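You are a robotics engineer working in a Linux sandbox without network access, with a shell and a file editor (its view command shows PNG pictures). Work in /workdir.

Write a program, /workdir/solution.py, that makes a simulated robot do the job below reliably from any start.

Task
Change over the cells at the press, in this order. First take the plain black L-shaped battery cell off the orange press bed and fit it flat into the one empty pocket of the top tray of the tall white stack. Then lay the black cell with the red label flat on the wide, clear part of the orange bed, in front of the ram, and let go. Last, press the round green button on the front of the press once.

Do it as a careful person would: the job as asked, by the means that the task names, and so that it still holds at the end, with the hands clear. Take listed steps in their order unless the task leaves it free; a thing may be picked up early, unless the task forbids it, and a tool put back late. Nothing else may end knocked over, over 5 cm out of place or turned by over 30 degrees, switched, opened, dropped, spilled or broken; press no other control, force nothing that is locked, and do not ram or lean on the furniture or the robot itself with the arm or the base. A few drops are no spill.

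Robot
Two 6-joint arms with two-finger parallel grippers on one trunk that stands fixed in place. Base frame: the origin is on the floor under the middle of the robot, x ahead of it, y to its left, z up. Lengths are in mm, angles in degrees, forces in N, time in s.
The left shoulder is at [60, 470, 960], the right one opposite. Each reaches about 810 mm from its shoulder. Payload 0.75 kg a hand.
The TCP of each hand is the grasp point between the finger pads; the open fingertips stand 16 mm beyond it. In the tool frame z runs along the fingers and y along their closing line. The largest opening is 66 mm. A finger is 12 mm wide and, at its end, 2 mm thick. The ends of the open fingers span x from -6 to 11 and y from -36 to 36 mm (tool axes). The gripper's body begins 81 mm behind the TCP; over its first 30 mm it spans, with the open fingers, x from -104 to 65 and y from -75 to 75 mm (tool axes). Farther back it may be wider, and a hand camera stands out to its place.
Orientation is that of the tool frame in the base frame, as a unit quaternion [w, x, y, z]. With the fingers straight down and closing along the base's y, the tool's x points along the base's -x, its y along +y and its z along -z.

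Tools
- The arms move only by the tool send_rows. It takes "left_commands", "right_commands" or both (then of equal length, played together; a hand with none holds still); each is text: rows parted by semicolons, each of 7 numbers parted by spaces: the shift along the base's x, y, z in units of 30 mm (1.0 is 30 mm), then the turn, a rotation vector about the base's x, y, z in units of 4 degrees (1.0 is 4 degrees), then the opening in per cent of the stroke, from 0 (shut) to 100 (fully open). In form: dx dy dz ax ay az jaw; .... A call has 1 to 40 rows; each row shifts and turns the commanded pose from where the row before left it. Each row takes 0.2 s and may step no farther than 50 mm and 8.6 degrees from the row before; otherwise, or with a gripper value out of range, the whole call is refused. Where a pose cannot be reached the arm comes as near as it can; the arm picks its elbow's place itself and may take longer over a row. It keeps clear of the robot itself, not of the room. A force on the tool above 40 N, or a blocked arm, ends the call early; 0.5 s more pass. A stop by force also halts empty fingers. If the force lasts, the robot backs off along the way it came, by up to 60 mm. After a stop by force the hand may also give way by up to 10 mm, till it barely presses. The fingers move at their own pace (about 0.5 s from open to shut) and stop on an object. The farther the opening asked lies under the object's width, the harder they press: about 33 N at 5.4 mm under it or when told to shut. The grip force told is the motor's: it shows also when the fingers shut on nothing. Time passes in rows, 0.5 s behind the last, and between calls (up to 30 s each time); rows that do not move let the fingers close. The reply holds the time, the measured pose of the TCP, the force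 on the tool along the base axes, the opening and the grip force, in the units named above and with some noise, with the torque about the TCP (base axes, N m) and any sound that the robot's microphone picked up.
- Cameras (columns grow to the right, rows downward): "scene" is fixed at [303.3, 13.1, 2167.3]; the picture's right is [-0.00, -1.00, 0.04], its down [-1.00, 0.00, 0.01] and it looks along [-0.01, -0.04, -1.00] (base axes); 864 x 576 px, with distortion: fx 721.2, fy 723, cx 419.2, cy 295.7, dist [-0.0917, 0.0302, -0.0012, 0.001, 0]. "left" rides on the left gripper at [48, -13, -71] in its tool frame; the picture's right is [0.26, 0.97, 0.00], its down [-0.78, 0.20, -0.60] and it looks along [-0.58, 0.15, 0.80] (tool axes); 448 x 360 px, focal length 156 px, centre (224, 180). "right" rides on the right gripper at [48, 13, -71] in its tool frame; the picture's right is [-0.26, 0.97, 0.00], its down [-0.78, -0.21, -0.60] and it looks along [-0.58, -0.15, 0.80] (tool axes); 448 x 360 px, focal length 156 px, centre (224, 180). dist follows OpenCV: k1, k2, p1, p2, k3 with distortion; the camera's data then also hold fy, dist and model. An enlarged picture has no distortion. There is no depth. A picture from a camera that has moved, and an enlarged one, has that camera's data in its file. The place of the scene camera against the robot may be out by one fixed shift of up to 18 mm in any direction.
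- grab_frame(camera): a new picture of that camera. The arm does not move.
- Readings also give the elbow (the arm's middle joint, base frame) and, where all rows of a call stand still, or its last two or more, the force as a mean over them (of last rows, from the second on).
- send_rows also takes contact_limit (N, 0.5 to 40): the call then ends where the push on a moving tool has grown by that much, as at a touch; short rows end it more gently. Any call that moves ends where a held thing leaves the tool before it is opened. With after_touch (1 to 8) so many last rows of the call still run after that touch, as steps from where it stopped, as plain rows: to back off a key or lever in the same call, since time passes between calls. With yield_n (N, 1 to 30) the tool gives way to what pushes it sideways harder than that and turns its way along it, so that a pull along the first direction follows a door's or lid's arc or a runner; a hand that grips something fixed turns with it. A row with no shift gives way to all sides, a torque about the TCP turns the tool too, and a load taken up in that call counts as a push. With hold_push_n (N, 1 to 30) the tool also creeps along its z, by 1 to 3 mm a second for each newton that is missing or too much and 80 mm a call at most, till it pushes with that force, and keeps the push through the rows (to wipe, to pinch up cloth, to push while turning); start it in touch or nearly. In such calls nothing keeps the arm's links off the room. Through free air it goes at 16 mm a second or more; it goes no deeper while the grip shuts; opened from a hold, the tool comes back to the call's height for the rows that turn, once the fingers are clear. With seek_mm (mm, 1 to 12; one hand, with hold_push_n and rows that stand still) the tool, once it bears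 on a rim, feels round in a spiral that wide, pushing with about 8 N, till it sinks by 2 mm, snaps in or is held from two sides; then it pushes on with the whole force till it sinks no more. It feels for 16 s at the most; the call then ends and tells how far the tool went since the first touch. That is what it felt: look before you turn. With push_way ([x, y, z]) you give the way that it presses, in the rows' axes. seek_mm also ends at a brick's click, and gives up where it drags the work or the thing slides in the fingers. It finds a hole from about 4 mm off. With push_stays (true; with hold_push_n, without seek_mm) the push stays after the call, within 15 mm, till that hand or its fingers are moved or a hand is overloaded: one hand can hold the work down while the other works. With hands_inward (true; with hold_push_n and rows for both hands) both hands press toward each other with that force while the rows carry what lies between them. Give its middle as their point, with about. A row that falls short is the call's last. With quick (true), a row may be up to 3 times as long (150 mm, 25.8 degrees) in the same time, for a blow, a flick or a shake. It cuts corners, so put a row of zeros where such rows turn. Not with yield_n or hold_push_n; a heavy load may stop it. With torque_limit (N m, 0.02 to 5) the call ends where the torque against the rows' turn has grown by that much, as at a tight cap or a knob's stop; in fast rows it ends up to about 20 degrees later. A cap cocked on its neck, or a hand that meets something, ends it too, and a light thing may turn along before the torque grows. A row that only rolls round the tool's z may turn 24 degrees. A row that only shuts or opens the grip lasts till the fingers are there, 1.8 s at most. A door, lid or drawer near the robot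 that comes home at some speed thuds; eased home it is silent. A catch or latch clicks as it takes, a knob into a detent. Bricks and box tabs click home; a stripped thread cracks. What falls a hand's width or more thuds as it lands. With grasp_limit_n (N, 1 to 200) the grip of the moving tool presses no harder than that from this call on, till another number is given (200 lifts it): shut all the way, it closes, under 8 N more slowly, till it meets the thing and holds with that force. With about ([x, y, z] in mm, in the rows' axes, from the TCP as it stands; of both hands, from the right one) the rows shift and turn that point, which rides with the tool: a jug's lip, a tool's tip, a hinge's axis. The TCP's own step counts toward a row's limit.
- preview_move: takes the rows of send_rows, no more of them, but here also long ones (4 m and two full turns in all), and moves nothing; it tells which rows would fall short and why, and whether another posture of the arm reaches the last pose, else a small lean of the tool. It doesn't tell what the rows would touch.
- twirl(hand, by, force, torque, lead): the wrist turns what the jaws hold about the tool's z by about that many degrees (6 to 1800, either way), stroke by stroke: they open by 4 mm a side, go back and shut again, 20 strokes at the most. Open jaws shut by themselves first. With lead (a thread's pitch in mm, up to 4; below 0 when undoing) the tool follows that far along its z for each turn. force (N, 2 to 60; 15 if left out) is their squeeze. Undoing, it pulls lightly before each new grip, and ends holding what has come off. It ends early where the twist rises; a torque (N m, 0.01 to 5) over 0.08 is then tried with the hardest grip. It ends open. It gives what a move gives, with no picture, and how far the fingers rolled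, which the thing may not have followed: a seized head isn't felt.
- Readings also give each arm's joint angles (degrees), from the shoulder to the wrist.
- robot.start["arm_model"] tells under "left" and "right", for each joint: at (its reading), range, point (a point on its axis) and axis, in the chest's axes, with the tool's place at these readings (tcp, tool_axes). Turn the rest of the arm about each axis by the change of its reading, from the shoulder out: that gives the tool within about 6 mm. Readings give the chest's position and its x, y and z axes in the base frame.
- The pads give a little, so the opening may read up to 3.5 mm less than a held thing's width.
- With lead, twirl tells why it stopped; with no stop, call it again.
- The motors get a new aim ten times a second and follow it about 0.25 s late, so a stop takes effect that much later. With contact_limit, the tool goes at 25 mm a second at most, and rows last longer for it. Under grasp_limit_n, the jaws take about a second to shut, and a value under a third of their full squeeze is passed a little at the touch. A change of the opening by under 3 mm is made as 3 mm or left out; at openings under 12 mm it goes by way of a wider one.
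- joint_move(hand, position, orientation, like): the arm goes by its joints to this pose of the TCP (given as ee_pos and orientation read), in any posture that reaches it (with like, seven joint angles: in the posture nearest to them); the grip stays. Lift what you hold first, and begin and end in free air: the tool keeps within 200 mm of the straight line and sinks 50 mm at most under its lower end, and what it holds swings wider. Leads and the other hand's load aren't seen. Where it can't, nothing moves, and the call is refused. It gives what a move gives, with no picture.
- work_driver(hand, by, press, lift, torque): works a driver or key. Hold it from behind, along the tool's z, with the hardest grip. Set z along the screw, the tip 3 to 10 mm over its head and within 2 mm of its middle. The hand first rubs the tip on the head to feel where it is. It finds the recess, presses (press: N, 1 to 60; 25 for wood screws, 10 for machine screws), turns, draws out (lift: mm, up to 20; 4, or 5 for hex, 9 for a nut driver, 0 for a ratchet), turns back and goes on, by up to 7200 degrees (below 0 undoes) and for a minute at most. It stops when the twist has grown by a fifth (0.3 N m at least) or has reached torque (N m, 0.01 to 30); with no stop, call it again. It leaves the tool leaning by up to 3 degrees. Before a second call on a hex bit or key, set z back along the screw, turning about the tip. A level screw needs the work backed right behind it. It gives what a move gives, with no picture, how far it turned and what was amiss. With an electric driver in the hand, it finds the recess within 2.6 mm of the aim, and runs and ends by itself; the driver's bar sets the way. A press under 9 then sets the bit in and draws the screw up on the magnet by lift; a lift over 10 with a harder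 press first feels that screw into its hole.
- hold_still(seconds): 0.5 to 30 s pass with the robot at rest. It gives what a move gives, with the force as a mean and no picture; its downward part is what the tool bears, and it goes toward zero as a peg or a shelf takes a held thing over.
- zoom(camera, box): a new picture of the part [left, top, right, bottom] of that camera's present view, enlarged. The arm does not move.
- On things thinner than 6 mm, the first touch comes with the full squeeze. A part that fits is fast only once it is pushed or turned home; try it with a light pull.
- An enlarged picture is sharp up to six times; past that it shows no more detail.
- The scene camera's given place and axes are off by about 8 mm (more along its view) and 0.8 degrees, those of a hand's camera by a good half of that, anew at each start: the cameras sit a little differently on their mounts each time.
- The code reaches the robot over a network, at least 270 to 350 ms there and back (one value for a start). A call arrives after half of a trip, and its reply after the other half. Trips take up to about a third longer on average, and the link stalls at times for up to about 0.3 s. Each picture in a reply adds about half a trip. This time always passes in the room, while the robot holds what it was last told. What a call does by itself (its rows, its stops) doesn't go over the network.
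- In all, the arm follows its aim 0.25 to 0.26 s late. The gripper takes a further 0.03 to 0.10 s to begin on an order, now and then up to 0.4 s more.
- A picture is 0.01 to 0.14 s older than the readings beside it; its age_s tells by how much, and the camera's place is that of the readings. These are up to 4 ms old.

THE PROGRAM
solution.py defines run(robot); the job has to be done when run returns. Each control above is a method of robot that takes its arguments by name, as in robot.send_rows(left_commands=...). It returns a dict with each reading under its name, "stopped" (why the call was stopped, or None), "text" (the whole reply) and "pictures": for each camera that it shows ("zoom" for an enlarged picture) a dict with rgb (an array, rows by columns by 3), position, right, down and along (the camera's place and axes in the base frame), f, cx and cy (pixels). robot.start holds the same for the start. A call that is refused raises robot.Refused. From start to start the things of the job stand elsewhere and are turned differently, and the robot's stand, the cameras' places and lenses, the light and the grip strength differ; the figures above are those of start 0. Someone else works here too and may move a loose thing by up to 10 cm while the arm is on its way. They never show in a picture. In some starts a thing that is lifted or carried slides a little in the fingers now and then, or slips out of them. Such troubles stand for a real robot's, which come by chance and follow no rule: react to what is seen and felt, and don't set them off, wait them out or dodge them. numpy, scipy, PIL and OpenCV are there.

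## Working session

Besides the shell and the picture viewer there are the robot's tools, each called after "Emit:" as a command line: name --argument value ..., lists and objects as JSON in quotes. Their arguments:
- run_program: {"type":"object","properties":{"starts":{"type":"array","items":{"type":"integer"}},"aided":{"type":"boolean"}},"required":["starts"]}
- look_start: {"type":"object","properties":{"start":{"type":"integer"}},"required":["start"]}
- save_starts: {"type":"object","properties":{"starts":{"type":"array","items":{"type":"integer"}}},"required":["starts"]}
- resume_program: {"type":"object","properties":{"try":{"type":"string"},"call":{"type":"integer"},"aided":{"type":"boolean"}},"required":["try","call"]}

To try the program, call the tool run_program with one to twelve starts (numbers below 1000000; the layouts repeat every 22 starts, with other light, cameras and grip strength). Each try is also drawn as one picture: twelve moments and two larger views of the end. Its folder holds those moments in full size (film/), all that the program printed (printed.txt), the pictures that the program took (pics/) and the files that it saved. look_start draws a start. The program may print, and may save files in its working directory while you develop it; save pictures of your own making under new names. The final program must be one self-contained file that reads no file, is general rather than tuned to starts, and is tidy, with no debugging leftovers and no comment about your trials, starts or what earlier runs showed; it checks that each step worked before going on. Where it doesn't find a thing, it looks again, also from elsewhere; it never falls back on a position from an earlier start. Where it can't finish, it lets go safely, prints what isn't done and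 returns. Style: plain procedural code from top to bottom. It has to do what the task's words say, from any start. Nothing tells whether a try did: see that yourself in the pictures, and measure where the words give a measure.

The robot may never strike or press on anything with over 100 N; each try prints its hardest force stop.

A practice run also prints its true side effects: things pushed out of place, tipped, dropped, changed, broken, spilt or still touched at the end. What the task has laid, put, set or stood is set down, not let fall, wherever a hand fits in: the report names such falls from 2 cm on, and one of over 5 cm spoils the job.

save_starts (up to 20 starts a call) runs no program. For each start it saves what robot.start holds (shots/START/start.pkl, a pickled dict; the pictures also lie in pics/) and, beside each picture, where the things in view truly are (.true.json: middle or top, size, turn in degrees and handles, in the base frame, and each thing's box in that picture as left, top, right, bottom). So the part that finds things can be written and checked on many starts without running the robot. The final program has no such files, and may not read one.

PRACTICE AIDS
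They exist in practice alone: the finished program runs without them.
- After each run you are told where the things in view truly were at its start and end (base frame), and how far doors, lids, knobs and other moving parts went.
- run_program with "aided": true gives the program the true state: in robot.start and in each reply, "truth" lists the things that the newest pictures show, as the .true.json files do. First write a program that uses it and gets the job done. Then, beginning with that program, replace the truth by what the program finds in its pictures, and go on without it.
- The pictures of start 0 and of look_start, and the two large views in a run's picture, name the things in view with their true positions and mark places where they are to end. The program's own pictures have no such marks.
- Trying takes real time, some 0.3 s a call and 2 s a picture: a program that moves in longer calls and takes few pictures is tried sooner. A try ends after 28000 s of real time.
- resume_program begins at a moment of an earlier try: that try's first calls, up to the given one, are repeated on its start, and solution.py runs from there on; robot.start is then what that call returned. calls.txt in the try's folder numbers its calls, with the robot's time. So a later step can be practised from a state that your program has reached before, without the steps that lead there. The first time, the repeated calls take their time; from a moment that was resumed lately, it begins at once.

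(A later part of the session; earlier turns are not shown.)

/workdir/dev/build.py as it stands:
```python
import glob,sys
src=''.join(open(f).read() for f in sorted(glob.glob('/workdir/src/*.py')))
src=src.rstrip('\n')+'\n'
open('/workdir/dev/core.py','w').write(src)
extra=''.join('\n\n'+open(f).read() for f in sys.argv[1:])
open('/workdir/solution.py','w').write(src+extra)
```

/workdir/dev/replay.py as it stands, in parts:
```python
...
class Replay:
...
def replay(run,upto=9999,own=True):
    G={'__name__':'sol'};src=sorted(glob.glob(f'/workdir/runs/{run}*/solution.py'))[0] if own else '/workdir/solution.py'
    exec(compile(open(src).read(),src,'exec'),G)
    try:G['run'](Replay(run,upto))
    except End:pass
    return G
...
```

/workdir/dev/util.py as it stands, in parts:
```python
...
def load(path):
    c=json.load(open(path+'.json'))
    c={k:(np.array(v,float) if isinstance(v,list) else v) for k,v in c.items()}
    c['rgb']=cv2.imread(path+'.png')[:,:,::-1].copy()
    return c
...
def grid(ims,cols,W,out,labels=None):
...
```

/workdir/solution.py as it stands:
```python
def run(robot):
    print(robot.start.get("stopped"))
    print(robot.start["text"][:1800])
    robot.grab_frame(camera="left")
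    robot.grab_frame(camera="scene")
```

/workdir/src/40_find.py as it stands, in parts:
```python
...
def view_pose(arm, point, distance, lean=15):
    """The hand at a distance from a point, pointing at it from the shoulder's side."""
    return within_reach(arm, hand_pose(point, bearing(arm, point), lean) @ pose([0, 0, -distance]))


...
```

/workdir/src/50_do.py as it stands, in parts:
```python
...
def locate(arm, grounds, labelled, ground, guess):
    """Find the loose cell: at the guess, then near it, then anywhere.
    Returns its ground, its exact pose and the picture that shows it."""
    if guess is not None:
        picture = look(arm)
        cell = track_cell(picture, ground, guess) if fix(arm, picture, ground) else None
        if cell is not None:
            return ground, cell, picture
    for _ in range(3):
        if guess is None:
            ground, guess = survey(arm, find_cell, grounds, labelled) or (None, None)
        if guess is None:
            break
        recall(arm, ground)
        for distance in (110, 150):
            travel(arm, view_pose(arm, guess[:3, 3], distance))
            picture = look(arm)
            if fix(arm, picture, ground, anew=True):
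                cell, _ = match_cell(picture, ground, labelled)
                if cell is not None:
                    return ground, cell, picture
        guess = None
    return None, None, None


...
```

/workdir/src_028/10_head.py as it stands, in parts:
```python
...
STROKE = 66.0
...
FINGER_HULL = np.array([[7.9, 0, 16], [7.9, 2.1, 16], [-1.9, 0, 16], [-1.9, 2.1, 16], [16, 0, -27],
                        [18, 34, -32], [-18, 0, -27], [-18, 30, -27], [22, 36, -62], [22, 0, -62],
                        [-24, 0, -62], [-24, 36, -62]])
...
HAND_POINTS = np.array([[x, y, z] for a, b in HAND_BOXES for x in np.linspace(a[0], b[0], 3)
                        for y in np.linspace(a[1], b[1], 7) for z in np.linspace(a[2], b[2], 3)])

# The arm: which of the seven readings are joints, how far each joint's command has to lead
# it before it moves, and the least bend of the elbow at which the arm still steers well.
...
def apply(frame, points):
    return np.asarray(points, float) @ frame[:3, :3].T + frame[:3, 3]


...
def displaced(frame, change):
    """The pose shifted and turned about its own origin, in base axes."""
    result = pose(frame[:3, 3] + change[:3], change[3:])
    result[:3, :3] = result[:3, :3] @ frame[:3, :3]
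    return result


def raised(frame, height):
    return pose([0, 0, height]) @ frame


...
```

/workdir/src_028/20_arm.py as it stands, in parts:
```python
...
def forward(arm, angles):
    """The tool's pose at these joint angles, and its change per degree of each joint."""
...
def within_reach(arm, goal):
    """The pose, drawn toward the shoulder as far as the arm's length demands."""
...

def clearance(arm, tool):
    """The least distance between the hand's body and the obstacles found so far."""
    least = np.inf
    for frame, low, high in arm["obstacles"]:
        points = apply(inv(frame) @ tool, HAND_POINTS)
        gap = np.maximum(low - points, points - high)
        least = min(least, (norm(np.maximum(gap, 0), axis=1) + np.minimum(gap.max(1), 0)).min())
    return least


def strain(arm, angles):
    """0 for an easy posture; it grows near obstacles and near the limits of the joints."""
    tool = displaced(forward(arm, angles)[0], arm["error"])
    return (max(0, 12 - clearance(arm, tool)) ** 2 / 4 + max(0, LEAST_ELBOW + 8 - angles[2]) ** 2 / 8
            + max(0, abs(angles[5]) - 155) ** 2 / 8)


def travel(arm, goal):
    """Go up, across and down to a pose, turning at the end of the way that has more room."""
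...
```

Emit:
resume_program --try "037_start55" --call 24

```text
start 55: the program ran to its end; ended at 64 s after 2 calls; force stops 0; side effects: none; picture: runs/038_start55/film.png
truly, at the start (base frame, mm): battery cell middle [415.0, 53.0, 877.0], turned -115.0 degrees; top tray middle right pocket top [429.0, 251.0, 860.0], turned -89.0 degrees; red-flagged battery cell middle [390.0, -290.0, 762.0], turned -90.0 degrees; orange press bed top [425.0, 48.0, 875.0], turned -90.0 degrees; green press button middle [368.0, -60.0, 836.0], slid to -0.0 (shut 0.0, open 3.0); cell tabs middle [368.0, 219.0, 863.0], turned to 12.7 degrees (shut 0.0, open 20.0); battery cell middle [330.0, 249.0, 862.0], turned -89.0 degrees; cell tabs middle [436.0, 9.0, 878.0], turned to 18.0 degrees (shut 0.0, open 20.0); press ram middle [529.0, 0.0, 931.0], slid to 0.0 (shut 0.0, open 10.0); press power switch middle [348.0, -70.0, 789.0], turned to 22.0 degrees (shut -22.0, open 22.0); cell tray middle [426.0, 313.0, 861.0], turned -89.0 degrees; cell tabs middle [364.0, 343.0, 863.0], turned to 17.4 degrees (shut 0.0, open 20.0); cell tray middle [426.0, 313.0, 852.0], turned -89.0 degrees; battery cell middle [528.0, 253.0, 862.0], turned -89.0 degrees; cell tray middle [426.0, 313.0, 842.0], turned -89.0 degrees; battery cell middle [327.0, 372.0, 862.0], turned -89.0 degrees
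truly, at the end (base frame, mm): battery cell middle [432.0, 162.0, 812.0], turned 128.0 degrees; red-flagged battery cell middle [390.0, -290.0, 762.0], turned -90.0 degrees; orange press bed top [425.0, 48.0, 875.0], turned -90.0 degrees; cell tabs middle [368.0, 219.0, 863.0], turned to 12.7 degrees (shut 0.0, open 20.0); battery cell middle [330.0, 249.0, 862.0], turned -89.0 degrees; battery cell middle [528.0, 253.0, 862.0], turned -89.0 degrees; cell tray middle [426.0, 313.0, 861.0], turned -89.0 degrees; cell tray middle [426.0, 313.0, 852.0], turned -89.0 degrees; cell tray middle [426.0, 313.0, 842.0], turned -89.0 degrees; cell tabs middle [565.0, 224.0, 863.0], turned to 16.4 degrees (shut 0.0, open 20.0); cell tray middle [426.0, 313.0, 833.0], turned -89.0 degrees; cell tray middle [426.0, 313.0, 814.0], turned -89.0 degrees; cell tabs middle [364.0, 343.0, 863.0], turned to 17.4 degrees (shut 0.0, open 20.0); cell tray middle [426.0, 313.0, 804.0], turned -89.0 degrees; cell tabs middle [463.0, 345.0, 863.0], turned to 17.4 degrees (shut 0.0, open 20.0); press ram middle [529.0, 0.0, 931.0], slid to 0.0 (shut 0.0, open 10.0)
truly, parts that move: green press button slides from 0 (shut) to 3 (open) mm: -0 at the start, -0 to -0 on the way, -0 at the end; cell tabs turns from 0 (shut) to 20 (open) degrees: 12.7 at the start, 12.7 to 12.7 on the way, 12.7 at the end; cell tabs turns from 0 (shut) to 20 (open) degrees: 18 at the start, 18 to 18 on the way, 18 at the end; press ram slides from 0 (shut) to 10 (open) mm: 0 at the start, 0 to 0 on the way, 0 at the end; press power switch turns from -22 (shut) to 22 (open) degrees: 22 at the start, 22 to 22 on the way, 22 at the end; cell tabs turns from 0 (shut) to 20 (open) degrees: 17.4 at the start, 17.4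 to 17.4 on the way, 17.4 at the end; cell tabs turns from 0 (shut) to 20 (open) degrees: 17.4 at the start, 17.4 to 17.4 on the way, 17.4 at the end; cell tabs turns from 0 (shut) to 20 (open) degrees: 18 at the start, 18 to 18 on the way, 18 at the end
stopped in row 10 (left hand): the held thing left the tool; the commanded pose is now the measured one
clock: 62.9
left_ee_pos: [412.4, 166.0, 931.8]
left_orientation: [0.068, 0.684, 0.724, -0.053]
left_contact_force: [-4.8, 3.8, -2.7]
left_moment: [-0.19, -0.36, 0.08]
left_grip_width: 0.0
left_gripper_force: 16.0
left_joint angles: [37.9, 19.4, 0.0, 89.1, 7.4, 64.7, -51.7]
left_elbow: [183.0, 374.0, 1222.9]
right_ee_pos: [331.5, -540.9, 1080.9]
right_orientation: [0.004, 0.003, 1.0, 0.008]
right_contact_force: [4.4, -0.9, 4.2]
right_moment: [0.05, 0.42, -0.06]
right_grip_width: 66.0
right_gripper_force: 0.1
right_joint angles: [-15.3, -14.9, 0.0, 101.9, 1.0, 92.9, -15.0]
right_elbow: [41.0, -464.8, 1265.0]
left joints allow a turn about the tool's z of: [120.0, -220.0]
chest position: [-0.1, -0.1, 960.1]
chest axes: [[1.0, 0.0, 0.0], [0.0, 1.0, 0.0], [0.0, 0.0, 1.0]]
stopped in row 10 (left hand): the held thing left the tool; the commanded pose is now the measured one
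```

```bash
cd /workdir; cat > dev/t30.py <<'E'
from util import *
import sys, json
d=sys.argv[1]; first=int(sys.argv[2])
ims=[];lab=[]
for p in sorted(glob.glob(d+'/pics/*_zoom.png')):
    n=int(p.split('/')[-1][:3])
    if n<first: continue
    j=json.load(open(p[:-4]+'.json'))
    print(n,np.round(j['position']),np.round(j['along'],2))
    if j['position'][2]<1500: ims.append(cv2.imread(p)[...,::-1].copy()); lab.append(str(n))
grid(ims,4,330,'v/a.png',lab)
E
python3 dev/t30.py runs/037_start55 40
```

```text
41 [ 379.   28. 2163.] [-0.1  -0.04 -0.99]
42 [ 379.   28. 2163.] [-0.1  -0.04 -0.99]
45 [ 319.  325. 1166.] [ 0.76 -0.17 -0.62]
48 [ 223.  187. 1054.] [ 0.55 -0.55 -0.63]
50 [ 216.  153. 1086.] [ 0.57 -0.51 -0.64]
53 [ 379.   28. 2163.] [-0.1  -0.04 -0.99]
54 [ 379.   28. 2163.] [-0.1  -0.04 -0.99]
57 [ 314.  287. 1158.] [ 0.77 -0.11 -0.62]
60 [ 215.   86. 1042.] [ 0.52 -0.57 -0.64]
62 [ 218.   98. 1080.] [ 0.52 -0.57 -0.63]
65 [ 379.   28. 2163.] [-0.1  -0.04 -0.99]
66 [ 379.   28. 2163.] [-0.1  -0.04 -0.99]
69 [ 314.  295. 1149.] [ 0.78 -0.12 -0.62]
71 [ 452.  156. 1075.] [ 0.75 -0.28 -0.6 ]
```

View /workdir/v/a.png

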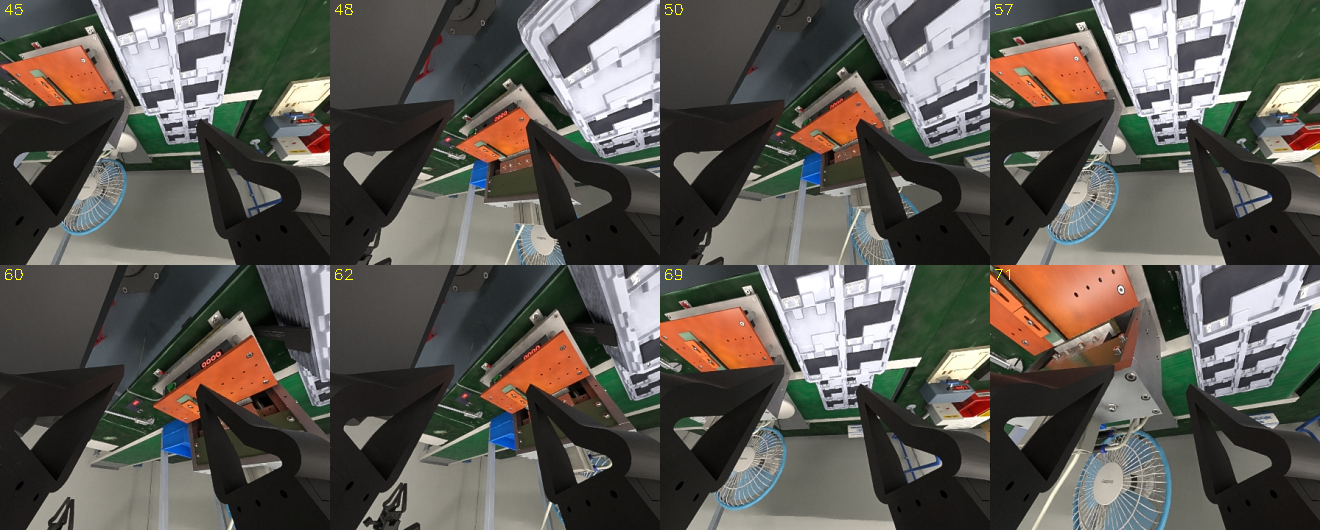

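```bash
cd /workdir; grep -l "Not done" runs/*/printed.txt | while read f; do echo "$f $(grep 'Not done' $f | cut -c1-70)"; done; python3 dev/t26.py 01? 02? | grep SLIP
```

```text
runs/007_start0/printed.txt Not done: the plain cell is not in its pocket, the red-label cell not 
runs/008_start0/printed.txt Not done: the plain cell is not in its pocket, the red-label cell not 
runs/010_start0/printed.txt Not done: the red-label cell does not lie on the bed, the button is no
runs/012_start9/printed.txt Not done: the plain cell is not in its pocket, the red-label cell not 
runs/013_start10/printed.txt Not done: the red-label cell does not lie on the bed, the button is no
runs/013_start11/printed.txt Not done: the press did not answer to the green button.
runs/022_start22/printed.txt Not done: the red-label cell does not lie on the bed, the button is no
runs/025_start11/printed.txt Not done: the press did not answer to the green button.
runs/026_start11/printed.txt Not done: the press did not answer to the green button.
runs/027_start21/printed.txt Not done: the press did not answer to the green button.
runs/029_start30/printed.txt 190 False 8 30; Not done: the plain cell is not in its pocket, the red
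runs/030_start36/printed.txt Not done: the plain cell is not in its pocket, the red-label cell not 
runs/031_start45/printed.txt -250 True 44 88; -60 True 115 157; -20 True 184 227; -200 False 254 28
runs/032_start39/printed.txt Not done: all three steps, as the plain cell could not be brought into
runs/032_start43/printed.txt Not done: all three steps, as the plain cell could not be brought into
runs/033_start39/printed.txt Not done: the red-label cell and the button, as the cell could not be 
runs/034_start47/printed.txt Not done: the green button, as it was not found or the press did not a
runs/036_start11/printed.txt Not done: the green button, as it was not found or the press did not a
runs/036_start21/printed.txt Not done: the green button, as it was not found or the press did not a
runs/036_start45/printed.txt Not done: the green button, as it was not found or the press did not a
runs/036_start47/printed.txt Not done: the green button, as it was not found or the press did not a
runs/037_start54/printed.txt Not done: the red-label cell and the button, as the cell could not be 
runs/037_start55/printed.txt Not done: all three steps, as the plain cell could not be brought into
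012_start9 62 lT 180,28,0 w 35.0 f 33.1 z 5.2 put False SLIP row 8 dt 5.5 at [398, 208, 919]
013_start10 24 l 180,0,0 w 35.0 f 33.2 z 1.9 put False SLIP row 18 dt 7.5 at [400, 246, 920]
013_start10 108 r 0,-22,0 w 34.6 f 33.0 z 3.0 put False SLIP row 8 dt 5.5 at [370, -217, 909]
013_start10 127 r 0,-22,0 w 35.0 f 32.9 z -0.2 put False SLIP row 7 dt 5.0 at [404, -246, 906]
013_start7 23 l 0,8,0 w 34.9 f 32.9 z 2.7 pick False SLIP row 4 dt 2.0 at [405, -4, 907]
019_start13 23 l 180,0,0 w 35.1 f 21.6 z 1.9 put False SLIP row 12 dt 6.3 at [405, 224, 916]
019_start13 41 l 0,8,0 w 35.1 f 22.1 z 0.1 pick False SLIP row 5 dt 2.2 at [406, 229, 902]
019_start13 91 r 180,22,0 w 35.1 f 21.7 z 3.4 put False SLIP row 13 dt 6.3 at [387, -150, 912]
022_start22 58 r 180,8,0 w 34.8 f 33.3 z 1.7 put False SLIP row 14 dt 6.7 at [415, -165, 906]
022_start23 97 r 180,8,0 w 34.9 f 29.5 z 1.9 pick False SLIP row 6 dt 2.5 at [380, -350, 796]
022_start23 112 r 180,15,0 w 34.9 f 30.1 z 2.4 put False SLIP row 18 dt 7.2 at [405, -80, 906]
028_start33 22 l 0,8,0 w 34.9 f 32.9 z 3.2 put False SLIP row 15 dt 6.7 at [417, 256, 912]
028_start34 22 l 0,22,0 w 35.0 f 33.0 z 3.0 pick False SLIP row 6 dt 2.2 at [439, 35, 909]
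028_start34 75 r 180,28,0 w 34.7 f 32.6 z 3.9 put False SLIP row 22 dt 7.5 at [425, 44, 902]
028_start44 58 r 180,8,0 w 35.0 f 32.5 z 2.1 pick False SLIP row 5 dt 2.2 at [392, -335, 795]
028_start51 23 l 0,8,0 w 34.8 f 33.1 z 3.9 pick False SLIP row 6 dt 2.2 at [377, -13, 910]
```

Emit:
resume_program --try "037_start55" --call 51

```text
start 55: the program ran to its end; ended at 146 s after 2 calls; force stops 1, the hardest at 46 N; side effects: none; picture: runs/039_start55/film.png
truly, at the start (base frame, mm): battery cell middle [415.0, 53.0, 877.0], turned -115.0 degrees; top tray middle right pocket top [429.0, 251.0, 860.0], turned -89.0 degrees; red-flagged battery cell middle [390.0, -290.0, 762.0], turned -90.0 degrees; orange press bed top [425.0, 48.0, 875.0], turned -90.0 degrees; green press button middle [368.0, -60.0, 836.0], slid to -0.0 (shut 0.0, open 3.0); cell tabs middle [368.0, 219.0, 863.0], turned to 12.7 degrees (shut 0.0, open 20.0); battery cell middle [330.0, 249.0, 862.0], turned -89.0 degrees; cell tabs middle [436.0, 9.0, 878.0], turned to 18.0 degrees (shut 0.0, open 20.0); press ram middle [529.0, 0.0, 931.0], slid to 0.0 (shut 0.0, open 10.0); press power switch middle [348.0, -70.0, 789.0], turned to 22.0 degrees (shut -22.0, open 22.0); cell tray middle [426.0, 313.0, 861.0], turned -89.0 degrees; cell tabs middle [364.0, 343.0, 863.0], turned to 17.4 degrees (shut 0.0, open 20.0); cell tray middle [426.0, 313.0, 852.0], turned -89.0 degrees; battery cell middle [528.0, 253.0, 862.0], turned -89.0 degrees; cell tray middle [426.0, 313.0, 842.0], turned -89.0 degrees; battery cell middle [327.0, 372.0, 862.0], turned -89.0 degrees
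truly, at the end (base frame, mm): battery cell middle [450.0, 161.0, 806.0], turned 81.0 degrees; red-flagged battery cell middle [390.0, -290.0, 762.0], turned -90.0 degrees; orange press bed top [425.0, 48.0, 875.0], turned -90.0 degrees; press ram middle [529.0, 0.0, 931.0], slid to 0.0 (shut 0.0, open 10.0); cell tabs middle [565.0, 224.0, 863.0], turned to 16.1 degrees (shut 0.0, open 20.0); battery cell middle [528.0, 254.0, 862.0], turned -89.0 degrees; cell tabs middle [489.0, 175.0, 831.0], turned to 16.8 degrees (shut 0.0, open 20.0); cell tabs middle [368.0, 219.0, 863.0], turned to 12.3 degrees (shut 0.0, open 20.0); cell tray middle [426.0, 313.0, 861.0], turned -89.0 degrees; cell tray middle [426.0, 313.0, 852.0], turned -89.0 degrees; cell tabs middle [463.0, 346.0, 863.0], turned to 17.0 degrees (shut 0.0, open 20.0); cell tabs middle [562.0, 347.0, 863.0], turned to 17.0 degrees (shut 0.0, open 20.0); cell tray middle [426.0, 313.0, 842.0], turned -89.0 degrees; battery cell middle [330.0, 249.0, 862.0], turned -89.0 degrees; cell tray middle [426.0, 313.0, 833.0], turned -89.0 degrees; cell tray middle [426.0, 313.0, 823.0], turned -89.0 degrees
truly, parts that move: green press button slides from 0 (shut) to 3 (open) mm: -0 at the start, -0 to -0 on the way, -0 at the end; cell tabs turns from 0 (shut) to 20 (open) degrees: 12.7 at the start, 12.3 to 12.7 on the way, 12.3 at the end; cell tabs turns from 0 (shut) to 20 (open) degrees: 18 at the start, 18 to 18 on the way, 18 at the end; press ram slides from 0 (shut) to 10 (open) mm: 0 at the start, 0 to 0 on the way, 0 at the end; press power switch turns from -22 (shut) to 22 (open) degrees: 22 at the start, 22 to 22 on the way, 22 at the end; cell tabs turns from 0 (shut) to 20 (open) degrees: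 17.4 at the start, 17.1 to 17.4 on the way, 17.1 at the end; cell tabs turns from 0 (shut) to 20 (open) degrees: 14.1 at the start, 14.1 to 14.5 on the way, 14.5 at the end; cell tabs turns from 0 (shut) to 20 (open) degrees: 14.8 at the start, 14.8 to 15.7 on the way, 15.7 at the end
stopped in row 17 (left hand): the force on the tool passed its limit at 46 N (the readings are from after the stop); the commanded pose is now the measured one
clock: 145.3
left_ee_pos: [516.5, 131.9, 1022.1]
left_orientation: [0.143, 0.282, 0.948, -0.026]
left_contact_force: [13.0, -9.4, 10.7]
left_moment: [0.12, 0.29, -0.15]
left_grip_width: 66.0
left_gripper_force: 0.0
left_joint angles: [37.6, 33.1, 0.0, 50.3, -3.0, 80.2, 4.5]
left_elbow: [229.0, 340.0, 1178.9]
right_ee_pos: [331.2, -541.1, 1081.1]
right_orientation: [0.002, 0.003, 1.0, 0.007]
right_contact_force: [-0.4, -0.2, -0.3]
right_moment: [-0.04, 0.02, -0.02]
right_grip_width: 66.0
right_gripper_force: 0.1
right_joint angles: [-15.3, -14.8, 0.0, 101.9, 0.8, 93.0, -15.0]
right_elbow: [41.0, -464.8, 1265.0]
left joints allow a turn about the tool's z of: [180.0, -170.0]
chest position: [-0.2, -0.1, 960.1]
chest axes: [[1.0, -0.0001, 0.0002], [0.0001, 1.0, -0.0001], [-0.0002, 0.0001, 1.0]]
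stops so far: 1, the hardest at 46 N
stopped in row 17 (left hand): the force on the tool passed its limit at 46 N (the readings are from after the stop); the commanded pose is now the measured one
```

```bash
cd /workdir; python3 - <<'E'
import re
def sub(f,a,b):
    s=open(f).read(); assert s.count(a)==1,(f,a,s.count(a)); open(f,'w').write(s.replace(a,b))
sub('src/10_head.py','''                        for y in np.linspace(a[1], b[1], 7) for z in np.linspace(a[2], b[2], 3)])
''','''                        for y in np.linspace(a[1], b[1], 7) for z in np.linspace(a[2], b[2], 3)])
OPEN_FINGERS = np.vstack([(FINGER_HULL + [0, STROKE / 2, 0]) * [1, side, 1] for side in (-1, 1)])
''')
sub('src/20_arm.py','''def clearance(arm, tool):
    """The least distance between the hand's body and the obstacles found so far."""
    least = np.inf
    for frame, low, high in arm["obstacles"]:
        points = apply(inv(frame) @ tool, HAND_POINTS)
        gap = np.maximum(low - points, points - high)
        least = min(least, (norm(np.maximum(gap, 0), axis=1) + np.minimum(gap.max(1), 0)).min())
    return least
''','''def clearance(arm, points):
    """The least distance between points in the room and the obstacles found so far."""
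    least = np.inf
    for frame, low, high in arm["obstacles"]:
        local = apply(inv(frame), points)
        gap = np.maximum(low - local, local - high)
        least = min(least, (norm(np.maximum(gap, 0), axis=1) + np.minimum(gap.max(1), 0)).min())
    return least


def above_obstacles(arm, goal):
    """The pose, raised till the hand and its open fingers are well clear of the obstacles."""
    while clearance(arm, apply(goal, np.vstack([HAND_POINTS, OPEN_FINGERS]))) < 25:
        goal = within_reach(arm, raised(goal, 10))
    return goal
''')
sub('src/20_arm.py','''    tool = displaced(forward(arm, angles)[0], arm["error"])
    return (max(0, 12 - clearance(arm, tool)) ** 2''','''    body = apply(displaced(forward(arm, angles)[0], arm["error"]), HAND_POINTS)
    return (max(0, 12 - clearance(arm, body)) ** 2''')
sub('src/50_do.py','''            travel(arm, view_pose(arm, guess[:3, 3], distance))''','''            travel(arm, above_obstacles(arm, view_pose(arm, guess[:3, 3], distance)))''')
E
grep -n "clearance" src/*.py; python3 dev/build.py; cat dev/t28.py; python3 dev/t28.py 028
```

```text
src/20_arm.py:148:def clearance(arm, points):
src/20_arm.py:160:    while clearance(arm, apply(goal, np.vstack([HAND_POINTS, OPEN_FINGERS]))) < 25:
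src/20_arm.py:168:    return (max(0, 12 - clearance(arm, body)) ** 2 / 4 + max(0, LEAST_ELBOW + 8 - angles[2]) ** 2 / 8
import sys; sys.path.insert(0,'dev')
from replay import *
for d in sorted(glob.glob(f'runs/{sys.argv[1]}_*')):
    run=d.split('/')[-1]; G=replay(run,own=False); s,log=pickle.load(open(d+'/log.pkl','rb'))
    same=[a[1]==b[1] for a,b in zip(G['_LOG'],log)]
    print(run,len(G['_LOG']),len(log),'all same' if all(same) else ('first diff',same.index(False)+1))
Done.Traceback (most recent call last):
  File "/workdir/dev/t28.py", line 5, in <module>
    same=[a[1]==b[1] for a,b in zip(G['_LOG'],log)]
                                    ~^^^^^^^^
KeyError: '_LOG'
```

```bash
cd /workdir; python3 dev/build.py dev/wrap.py; python3 dev/t28.py 028 2>&1 | tail -25; cat dev/replay.py
```

```text
Done.
028_start30 83 83 all same
Done.
028_start31 88 88 all same
Done.
028_start32 85 85 ('first diff', 59)
Done.
028_start33 100 100 all same
Done.
028_start34 128 128 all same
Done.
028_start35 82 82 all same
Done.
028_start36 89 89 all same
Done.
028_start44 114 114 all same
Done.
028_start45 83 83 all same
Done.
028_start51 97 97 all same
# replays a logged run through the present solution.py (as long as the calls agree in kind)
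import sys,pickle,glob,os
sys.path.insert(0,'/workdir/dev')
from util import *
import numpy as np
class End(BaseException):pass
class Replay:
    replay=True
    class Refused(Exception):pass
    def __init__(s,run,upto=9999):
        s.start,s.log=pickle.load(open(sorted(glob.glob(f'/workdir/runs/{run.rstrip(chr(47))}*/log.pkl'))[0],'rb'));s.k=0;s.upto=upto
    def __getattr__(s,n):
        def f(**k):
            if s.k>=min(s.upto,len(s.log)) or s.log[s.k][0]!=n:raise End()
            s.k+=1;return s.log[s.k-1][2]
        return f
def replay(run,upto=9999,own=True):
    G={'__name__':'sol'};src=sorted(glob.glob(f'/workdir/runs/{run}*/solution.py'))[0] if own else '/workdir/solution.py'
    exec(compile(open(src).read(),src,'exec'),G)
    try:G['run'](Replay(run,upto))
    except End:pass
    return G
def overlay(G,calls,s=2):
    ims=[]
    for c in calls:
        fs=[f for f in G['_FITS'] if f[0]==c]
        if not fs: ims.append(G['_LOG'][c-1][2]['pictures']['zoom']['rgb']);continue
        p=fs[0][1];im=cv2.resize(p['rgb'],None,fx=s,fy=s,interpolation=cv2.INTER_CUBIC)
        best={}
        for f in fs:
            k=len(f[2][0])
            if k not in best or f[4][2]>=best[k][4][2]:best[k]=f
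        for _,q,e,guess,out in best.values():
            for fr,col in((guess,(255,255,0)),(out[0],(0,255,0))):
                f=np.linalg.inv(q['eye'])@fr;low,high,ways,o=e
                facing=np.sum((np.linalg.inv(f)[:3,3]-high)*o,axis=1)>0
                P=G['apply'](f,np.where(facing[:,None],low,high));pl=G['pixels'](q,P);u=(pl+.5)*s-.5
                cl=G['sample'](q['clear'],pl[None],outside=0.)[0]
                for a,z,v in zip(u,P[:,2],cl):
                    if z>10 and abs(a).max()<5000 and v>.99:cv2.circle(im,(int(round(a[0]*16)),int(round(a[1]*16))),16 if col[0]==0 else 8,col,-1,cv2.LINE_AA,4)
        ims.append(im)
    return ims
if __name__=='__main__':
    run,cols,W=sys.argv[1],int(sys.argv[2]),int(sys.argv[3]);calls=[int(a) for a in sys.argv[4:]]
    G=replay(run,max(calls)+1)
    grid(overlay(G,calls),cols,W,'/workdir/v/a.png',calls)
```

```bash
cd /workdir; grep -E "^ ?(5[0-9]|6[0-2]) " runs/028_start32/trace.txt | cut -c1-200; cat > dev/t31.py <<'E'
import sys; sys.path.insert(0,'dev')
from replay import *
G=replay('028_start32',60,own=False)
print('\n'.join(l[:220] for l in G['_OUT'][-6:]))
E
python3 dev/t31.py
```

```text
 50 move@145 r [ 364. -253.7 779.4 90.8 -0.3 -31.4] miss [-0.4 0.5 -1.5 -0.1 0.2 0. ] w 47.9 e122 F [ 5. -1. 5.]
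 51 fix bench True [-15. 29.1 1.8 2.8 -2.6 -2.5] False
 51 measure_cell [ 377.4 -253.5 765.6 -89.2 -1.1 -5.6] 0.98/98
 52 move@148 rT [ 364.8 -254.1 767.1 90.8 -0.5 -31.7] miss [-0. -0.8 2.5 0.1 0.1 0.2] w 47.6 e123 F [ 1. -1. 9.]
 53 fix bench True [-15. 29.1 1.8 2.8 -2.6 -2.5] False
 53 measure_cell [ 377.5 -253.9 766.1 -89.3 -1.1 -5.8] 0.97/92
 54 move@151 rT [ 364.9 -254.4 765.6 90.7 -0.6 -31.9] miss [ 0.2 -0.5 3.9 0. -0.2 0.3] w 47.3 e123 F [ 3. -3. 12.]
 55 fix bench True [-15. 29.1 1.8 2.8 -2.6 -2.5] False
 55 measure_cell [ 377.7 -253.9 766. -89.3 -1.3 -5.7] 0.97/93
 56 move@153 r [ 365.1 -254.9 769.4 91. -0.6 -31.9] miss [-0.1 0. 0. 0. 0. 0. ] w 47.3 e123 F [ 3. -1. 5.]
 57 set_opening@155 0 34.7 33.2
 58 move@157 r [ 365. -254.8 804.4 90.9 -0.7 -32. ] miss [ 1.8 0.6 2.3 -0.2 -0.2 0.5] w 34.7 e122 F [ -4. 0. -10.]
 58 pick True
 59 move@163 r [404.3 65.6 913.8 90.3 0.1 -27. ] miss [ 2. -0.5 -12.2 -1.1 0. -0.2] w 34.7 e46 F [-19. -23. -4.]
 60 fix bed True [-13. 29.9 2.1 1.9 -3. -3.5] 0.98/41
 61 move@166 r [404.4 65.8 891.2 90. -0.2 -27.8] miss [ 0.3 -0.7 -3.4 -0.4 0.4 0.1] w 34.7 e51 F [22. 24. 0.]
 62 fix bed True [-12.7 30.1 1.8 1.6 -3.2 -3.4] 1.00/44
 57 set_opening@155 (0, 34.7, 33.2)
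 58 move@157 ('r', array([ 365. , -254.8,  804.4,   90.9,   -0.7,  -32. ]), 'miss', array([ 1.8,  0.6,  2.3, -0.2, -0.2,  0.5]), 'w', 34.7, 'e122', 'F', array([ -4.,   0., -10.]))
 58 pick True
 59 move@163 ('r', array([404.3,  65.6, 913.8,  90.3,   0.1, -27. ]), 'miss', array([  2. ,  -0.5, -12.2,  -1.1,   0. ,  -0.2]), 'w', 34.7, 'e46', 'F', array([-19., -23.,  -4.]))
 60 fix ('bed', True, array([-13. ,  29.9,   2.1,   1.9,  -3. ,  -3.5]), '0.98/41')
cpu 5.253591360000001
```

```bash
cd /workdir; cat > dev/t31.py <<'E'
import sys; sys.path.insert(0,'dev')
from replay import *
s,log=pickle.load(open('runs/028_start32/log.pkl','rb'))
for name,src in (('new',open('dev/core.py').read()),('037',open('dev/final_037.py').read())):
    G={'__name__':'sol'}; exec(src+'\n'+open('dev/wrap.py').read(),G)
    try: G['run'](Replay('028_start32',60))
    except End: pass
    rows=lambda c: np.array([[float(x) for x in r.split()] for r in list(c.values())[0].split(';')])
    a,b=rows(G['_LOG'][58][1]),rows(log[58][1])
    print(name,a.shape,b.shape,abs(a-b).max() if a.shape==b.shape else '', a.sum(0).round(3), b.sum(0).round(3))
E
python3 dev/t31.py
```

```text
new (25, 7) (25, 7) 1.4734 [ 1.1 10.7  3.  -1.7  0.7 -0.2  0. ] [ 1.1 10.7  3.  -1.7  0.7 -0.2  0. ]
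037 (25, 7) (25, 7) 0.0 [ 1.1 10.7  3.  -1.7  0.7 -0.2  0. ] [ 1.1 10.7  3.  -1.7  0.7 -0.2  0. ]
```

Emit:
run_program --starts '[62,63,64,65,66,67,68,69,70,71,72,73]' --aided false

```text
start 62: the program ran to its end; ended at 270 s after 113 calls; force stops 0; side effects: none; picture: runs/040_start62/film.png
truly, at the start (base frame, mm): battery cell middle [410.0, 39.0, 877.0], turned -115.0 degrees; top tray middle right pocket top [429.0, 251.0, 860.0], turned -89.0 degrees; red-flagged battery cell middle [390.0, -290.0, 762.0], turned -90.0 degrees; orange press bed top [425.0, 48.0, 875.0], turned -90.0 degrees; green press button middle [368.0, -60.0, 836.0], slid to -0.0 (shut 0.0, open 3.0); battery cell middle [330.0, 249.0, 862.0], turned -89.0 degrees; cell tabs middle [368.0, 219.0, 863.0], turned to 12.7 degrees (shut 0.0, open 20.0); cell tabs middle [431.0, -5.0, 878.0], turned to 18.0 degrees (shut 0.0, open 20.0); press power switch middle [348.0, -70.0, 789.0], turned to 22.0 degrees (shut -22.0, open 22.0); press ram middle [529.0, 0.0, 931.0], slid to 0.0 (shut 0.0, open 10.0); cell tabs middle [364.0, 343.0, 863.0], turned to 17.4 degrees (shut 0.0, open 20.0); battery cell middle [327.0, 372.0, 862.0], turned -89.0 degrees; cell tray middle [426.0, 313.0, 861.0], turned -89.0 degrees; cell tray middle [426.0, 313.0, 852.0], turned -89.0 degrees; cell tabs middle [427.0, -321.0, 762.0], turned to -0.0 degrees (shut 0.0, open 20.0); cell tray middle [426.0, 313.0, 842.0], turned -89.0 degrees
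truly, at the end (base frame, mm): battery cell middle [429.0, 249.0, 862.0], turned -88.0 degrees; top tray middle right pocket top [431.0, 250.0, 860.0], turned -88.0 degrees; red-flagged battery cell middle [424.0, 48.0, 877.0], turned -90.0 degrees; orange press bed top [425.0, 48.0, 875.0], turned -90.0 degrees; green press button middle [368.0, -60.0, 836.0], slid to -0.0 (shut 0.0, open 3.0); battery cell middle [328.0, 372.0, 862.0], turned -88.0 degrees; battery cell middle [427.0, 375.0, 862.0], turned -88.0 degrees; cell tabs middle [366.0, 342.0, 863.0], turned to 17.4 degrees (shut 0.0, open 20.0); cell tabs middle [465.0, 345.0, 863.0], turned to 17.4 degrees (shut 0.0, open 20.0); battery cell middle [526.0, 377.0, 862.0], turned -89.0 degrees; cell tray middle [428.0, 312.0, 861.0], turned -88.0 degrees; cell tray middle [428.0, 312.0, 852.0], turned -88.0 degrees; cell tray middle [427.0, 313.0, 842.0], turned -88.0 degrees; cell tray middle [426.0, 313.0, 833.0], turned -89.0 degrees; digital caliper middle [393.0, -390.0, 763.0], turned -167.0 degrees; cell tray middle [426.0, 313.0, 823.0], turned -89.0 degrees
truly, parts that move: green press button slides from 0 (shut) to 3 (open) mm: -0 at the start, -0 to 2.4 on the way, -0 at the end; cell tabs turns from 0 (shut) to 20 (open) degrees: 12.7 at the start, 12.7 to 12.7 on the way, 12.7 at the end; cell tabs turns from 0 (shut) to 20 (open) degrees: 18 at the start, 18 to 18 on the way, 18 at the end; press power switch turns from -22 (shut) to 22 (open) degrees: 22 at the start, 22 to 22 on the way, 22 at the end; press ram slides from 0 (shut) to 10 (open) mm: 0 at the start, 0 to 0 on the way, 0 at the end; cell tabs turns from 0 (shut) to 20 (open) degrees: 17.4 at the start, 17.4 to 17.4 on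 the way, 17.4 at the end; cell tabs turns from 0 (shut) to 20 (open) degrees: -0 at the start, -0 to -0 on the way, -0 at the end; cell tabs turns from 0 (shut) to 20 (open) degrees: 17.4 at the start, 17.4 to 17.4 on the way, 17.4 at the end
Done.

start 63: the program ran to its end; ended at 210 s after 85 calls; force stops 0; side effects: none; picture: runs/040_start63/film.png
truly, at the start (base frame, mm): battery cell middle [425.0, 41.0, 877.0], turned -146.0 degrees; top tray middle right pocket top [429.0, 251.0, 860.0], turned -89.0 degrees; red-flagged battery cell middle [390.0, -290.0, 762.0], turned -90.0 degrees; orange press bed top [425.0, 48.0, 875.0], turned -90.0 degrees; green press button middle [368.0, -60.0, 836.0], slid to -0.0 (shut 0.0, open 3.0); cell tabs middle [368.0, 219.0, 863.0], turned to 12.7 degrees (shut 0.0, open 20.0); battery cell middle [330.0, 249.0, 862.0], turned -89.0 degrees; cell tabs middle [420.0, -7.0, 878.0], turned to 18.0 degrees (shut 0.0, open 20.0); press ram middle [529.0, 0.0, 931.0], slid to 0.0 (shut 0.0, open 10.0); cell tray middle [426.0, 313.0, 861.0], turned -89.0 degrees; cell tabs middle [364.0, 343.0, 863.0], turned to 17.4 degrees (shut 0.0, open 20.0); cell tray middle [426.0, 313.0, 852.0], turned -89.0 degrees; battery cell middle [527.0, 253.0, 862.0], turned -89.0 degrees; cell tray middle [426.0, 313.0, 842.0], turned -89.0 degrees; cell tray middle [426.0, 313.0, 833.0], turned -89.0 degrees; battery cell middle [327.0, 373.0, 862.0], turned -88.0 degrees
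truly, at the end (base frame, mm): battery cell middle [430.0, 250.0, 862.0], turned -88.0 degrees; top tray middle right pocket top [432.0, 250.0, 860.0], turned -88.0 degrees; red-flagged battery cell middle [426.0, 47.0, 877.0], turned -90.0 degrees; orange press bed top [425.0, 48.0, 875.0], turned -90.0 degrees; green press button middle [368.0, -60.0, 836.0], slid to -0.0 (shut 0.0, open 3.0); battery cell middle [329.0, 371.0, 862.0], turned -88.0 degrees; battery cell middle [428.0, 374.0, 862.0], turned -88.0 degrees; cell tabs middle [367.0, 342.0, 863.0], turned to 17.4 degrees (shut 0.0, open 20.0); cell tabs middle [466.0, 345.0, 863.0], turned to 17.3 degrees (shut 0.0, open 20.0); cell tray middle [429.0, 312.0, 861.0], turned -88.0 degrees; battery cell middle [527.0, 377.0, 862.0], turned -89.0 degrees; cell tray middle [429.0, 312.0, 852.0], turned -88.0 degrees; digital caliper middle [393.0, -389.0, 763.0], turned -167.0 degrees; cell tray middle [428.0, 313.0, 842.0], turned -88.0 degrees; cell tray middle [427.0, 312.0, 833.0], turned -89.0 degrees; caliper thumb wheel middle [439.0, -384.0, 766.0], turned to 38.2 degrees (shut 0.0, open 360.0)
truly, parts that move: green press button slides from 0 (shut) to 3 (open) mm: -0 at the start, -0 to 3 on the way, -0 at the end; cell tabs turns from 0 (shut) to 20 (open) degrees: 12.7 at the start, 12.7 to 12.7 on the way, 12.7 at the end; cell tabs turns from 0 (shut) to 20 (open) degrees: 18 at the start, 18 to 18 on the way, 18 at the end; press ram slides from 0 (shut) to 10 (open) mm: 0 at the start, 0 to 0 on the way, 0 at the end; cell tabs turns from 0 (shut) to 20 (open) degrees: 17.4 at the start, 17.4 to 17.4 on the way, 17.4 at the end; press power switch turns from -22 (shut) to 22 (open) degrees: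 22 at the start, 22 to 22 on the way, 22 at the end; cell tabs turns from 0 (shut) to 20 (open) degrees: 17.4 at the start, 17.4 to 17.4 on the way, 17.4 at the end; cell tabs turns from 0 (shut) to 20 (open) degrees: 17.4 at the start, 17.4 to 17.4 on the way, 17.4 at the end
Done.

start 64: the program ran to its end; ended at 293 s after 122 calls; force stops 0; side effects: none; picture: runs/040_start64/film.png
truly, at the start (base frame, mm): battery cell middle [417.0, 61.0, 877.0], turned 35.0 degrees; top tray middle right pocket top [429.0, 251.0, 860.0], turned -89.0 degrees; red-flagged battery cell middle [390.0, -290.0, 762.0], turned -90.0 degrees; orange press bed top [425.0, 48.0, 875.0], turned -90.0 degrees; green press button middle [368.0, -60.0, 836.0], slid to -0.0 (shut 0.0, open 3.0); battery cell middle [330.0, 249.0, 862.0], turned -89.0 degrees; cell tabs middle [368.0, 219.0, 863.0], turned to 12.7 degrees (shut 0.0, open 20.0); press power switch middle [348.0, -70.0, 789.0], turned to 22.0 degrees (shut -22.0, open 22.0); press ram middle [529.0, 0.0, 931.0], slid to 0.0 (shut 0.0, open 10.0); cell tabs middle [364.0, 343.0, 863.0], turned to 17.4 degrees (shut 0.0, open 20.0); battery cell middle [327.0, 372.0, 862.0], turned -89.0 degrees; cell tray middle [426.0, 313.0, 861.0], turned -89.0 degrees; cell tray middle [426.0, 313.0, 852.0], turned -89.0 degrees; cell tray middle [426.0, 313.0, 842.0], turned -89.0 degrees; cell tray middle [426.0, 313.0, 833.0], turned -89.0 degrees; battery cell middle [528.0, 253.0, 862.0], turned -89.0 degrees
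truly, at the end (base frame, mm): battery cell middle [430.0, 251.0, 862.0], turned -88.0 degrees; top tray middle right pocket top [432.0, 251.0, 860.0], turned -88.0 degrees; red-flagged battery cell middle [427.0, 47.0, 877.0], turned -90.0 degrees; orange press bed top [425.0, 48.0, 875.0], turned -90.0 degrees; green press button middle [368.0, -60.0, 836.0], slid to -0.0 (shut 0.0, open 3.0); battery cell middle [328.0, 372.0, 862.0], turned -88.0 degrees; battery cell middle [427.0, 375.0, 862.0], turned -88.0 degrees; cell tabs middle [366.0, 342.0, 863.0], turned to 17.4 degrees (shut 0.0, open 20.0); cell tabs middle [465.0, 345.0, 863.0], turned to 17.4 degrees (shut 0.0, open 20.0); cell tray middle [429.0, 313.0, 861.0], turned -88.0 degrees; battery cell middle [526.0, 377.0, 862.0], turned -89.0 degrees; cell tray middle [429.0, 313.0, 852.0], turned -88.0 degrees; cell tray middle [427.0, 313.0, 842.0], turned -88.0 degrees; digital caliper middle [393.0, -390.0, 763.0], turned -167.0 degrees; cell tray middle [427.0, 313.0, 833.0], turned -89.0 degrees; cell tray middle [426.0, 313.0, 823.0], turned -89.0 degrees
truly, parts that move: green press button slides from 0 (shut) to 3 (open) mm: -0 at the start, -0 to 3 on the way, -0 at the end; cell tabs turns from 0 (shut) to 20 (open) degrees: 12.7 at the start, 12.7 to 12.7 on the way, 12.7 at the end; press power switch turns from -22 (shut) to 22 (open) degrees: 22 at the start, 22 to 22 on the way, 22 at the end; press ram slides from 0 (shut) to 10 (open) mm: 0 at the start, 0 to 0 on the way, 0 at the end; cell tabs turns from 0 (shut) to 20 (open) degrees: 17.4 at the start, 17.4 to 17.4 on the way, 17.4 at the end; cell tabs turns from 0 (shut) to 20 (open) degrees: 17.4 at the start, 17.4 to 17.4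 on the way, 17.4 at the end; cell tabs turns from 0 (shut) to 20 (open) degrees: 18 at the start, 18 to 18 on the way, 18 at the end; cell tabs turns from 0 (shut) to 20 (open) degrees: 16.5 at the start, 16.5 to 16.5 on the way, 16.5 at the end
Done.

start 65: the program ran to its end; ended at 226 s after 88 calls; force stops 0; side effects: none; picture: runs/040_start65/film.png
truly, at the start (base frame, mm): battery cell middle [431.0, 41.0, 877.0], turned -159.0 degrees; top tray middle right pocket top [429.0, 251.0, 860.0], turned -89.0 degrees; red-flagged battery cell middle [390.0, -290.0, 762.0], turned -90.0 degrees; orange press bed top [425.0, 48.0, 875.0], turned -90.0 degrees; green press button middle [368.0, -60.0, 836.0], slid to -0.0 (shut 0.0, open 3.0); battery cell middle [330.0, 249.0, 862.0], turned -89.0 degrees; cell tabs middle [368.0, 219.0, 863.0], turned to 12.7 degrees (shut 0.0, open 20.0); cell tabs middle [416.0, -5.0, 878.0], turned to 18.0 degrees (shut 0.0, open 20.0); press ram middle [529.0, 0.0, 931.0], slid to 0.0 (shut 0.0, open 10.0); cell tabs middle [364.0, 343.0, 863.0], turned to 17.4 degrees (shut 0.0, open 20.0); cell tray middle [426.0, 313.0, 861.0], turned -89.0 degrees; battery cell middle [327.0, 372.0, 862.0], turned -89.0 degrees; cell tray middle [426.0, 313.0, 852.0], turned -89.0 degrees; cell tray middle [426.0, 313.0, 842.0], turned -89.0 degrees; battery cell middle [528.0, 253.0, 862.0], turned -89.0 degrees; cell tray middle [426.0, 313.0, 833.0], turned -89.0 degrees
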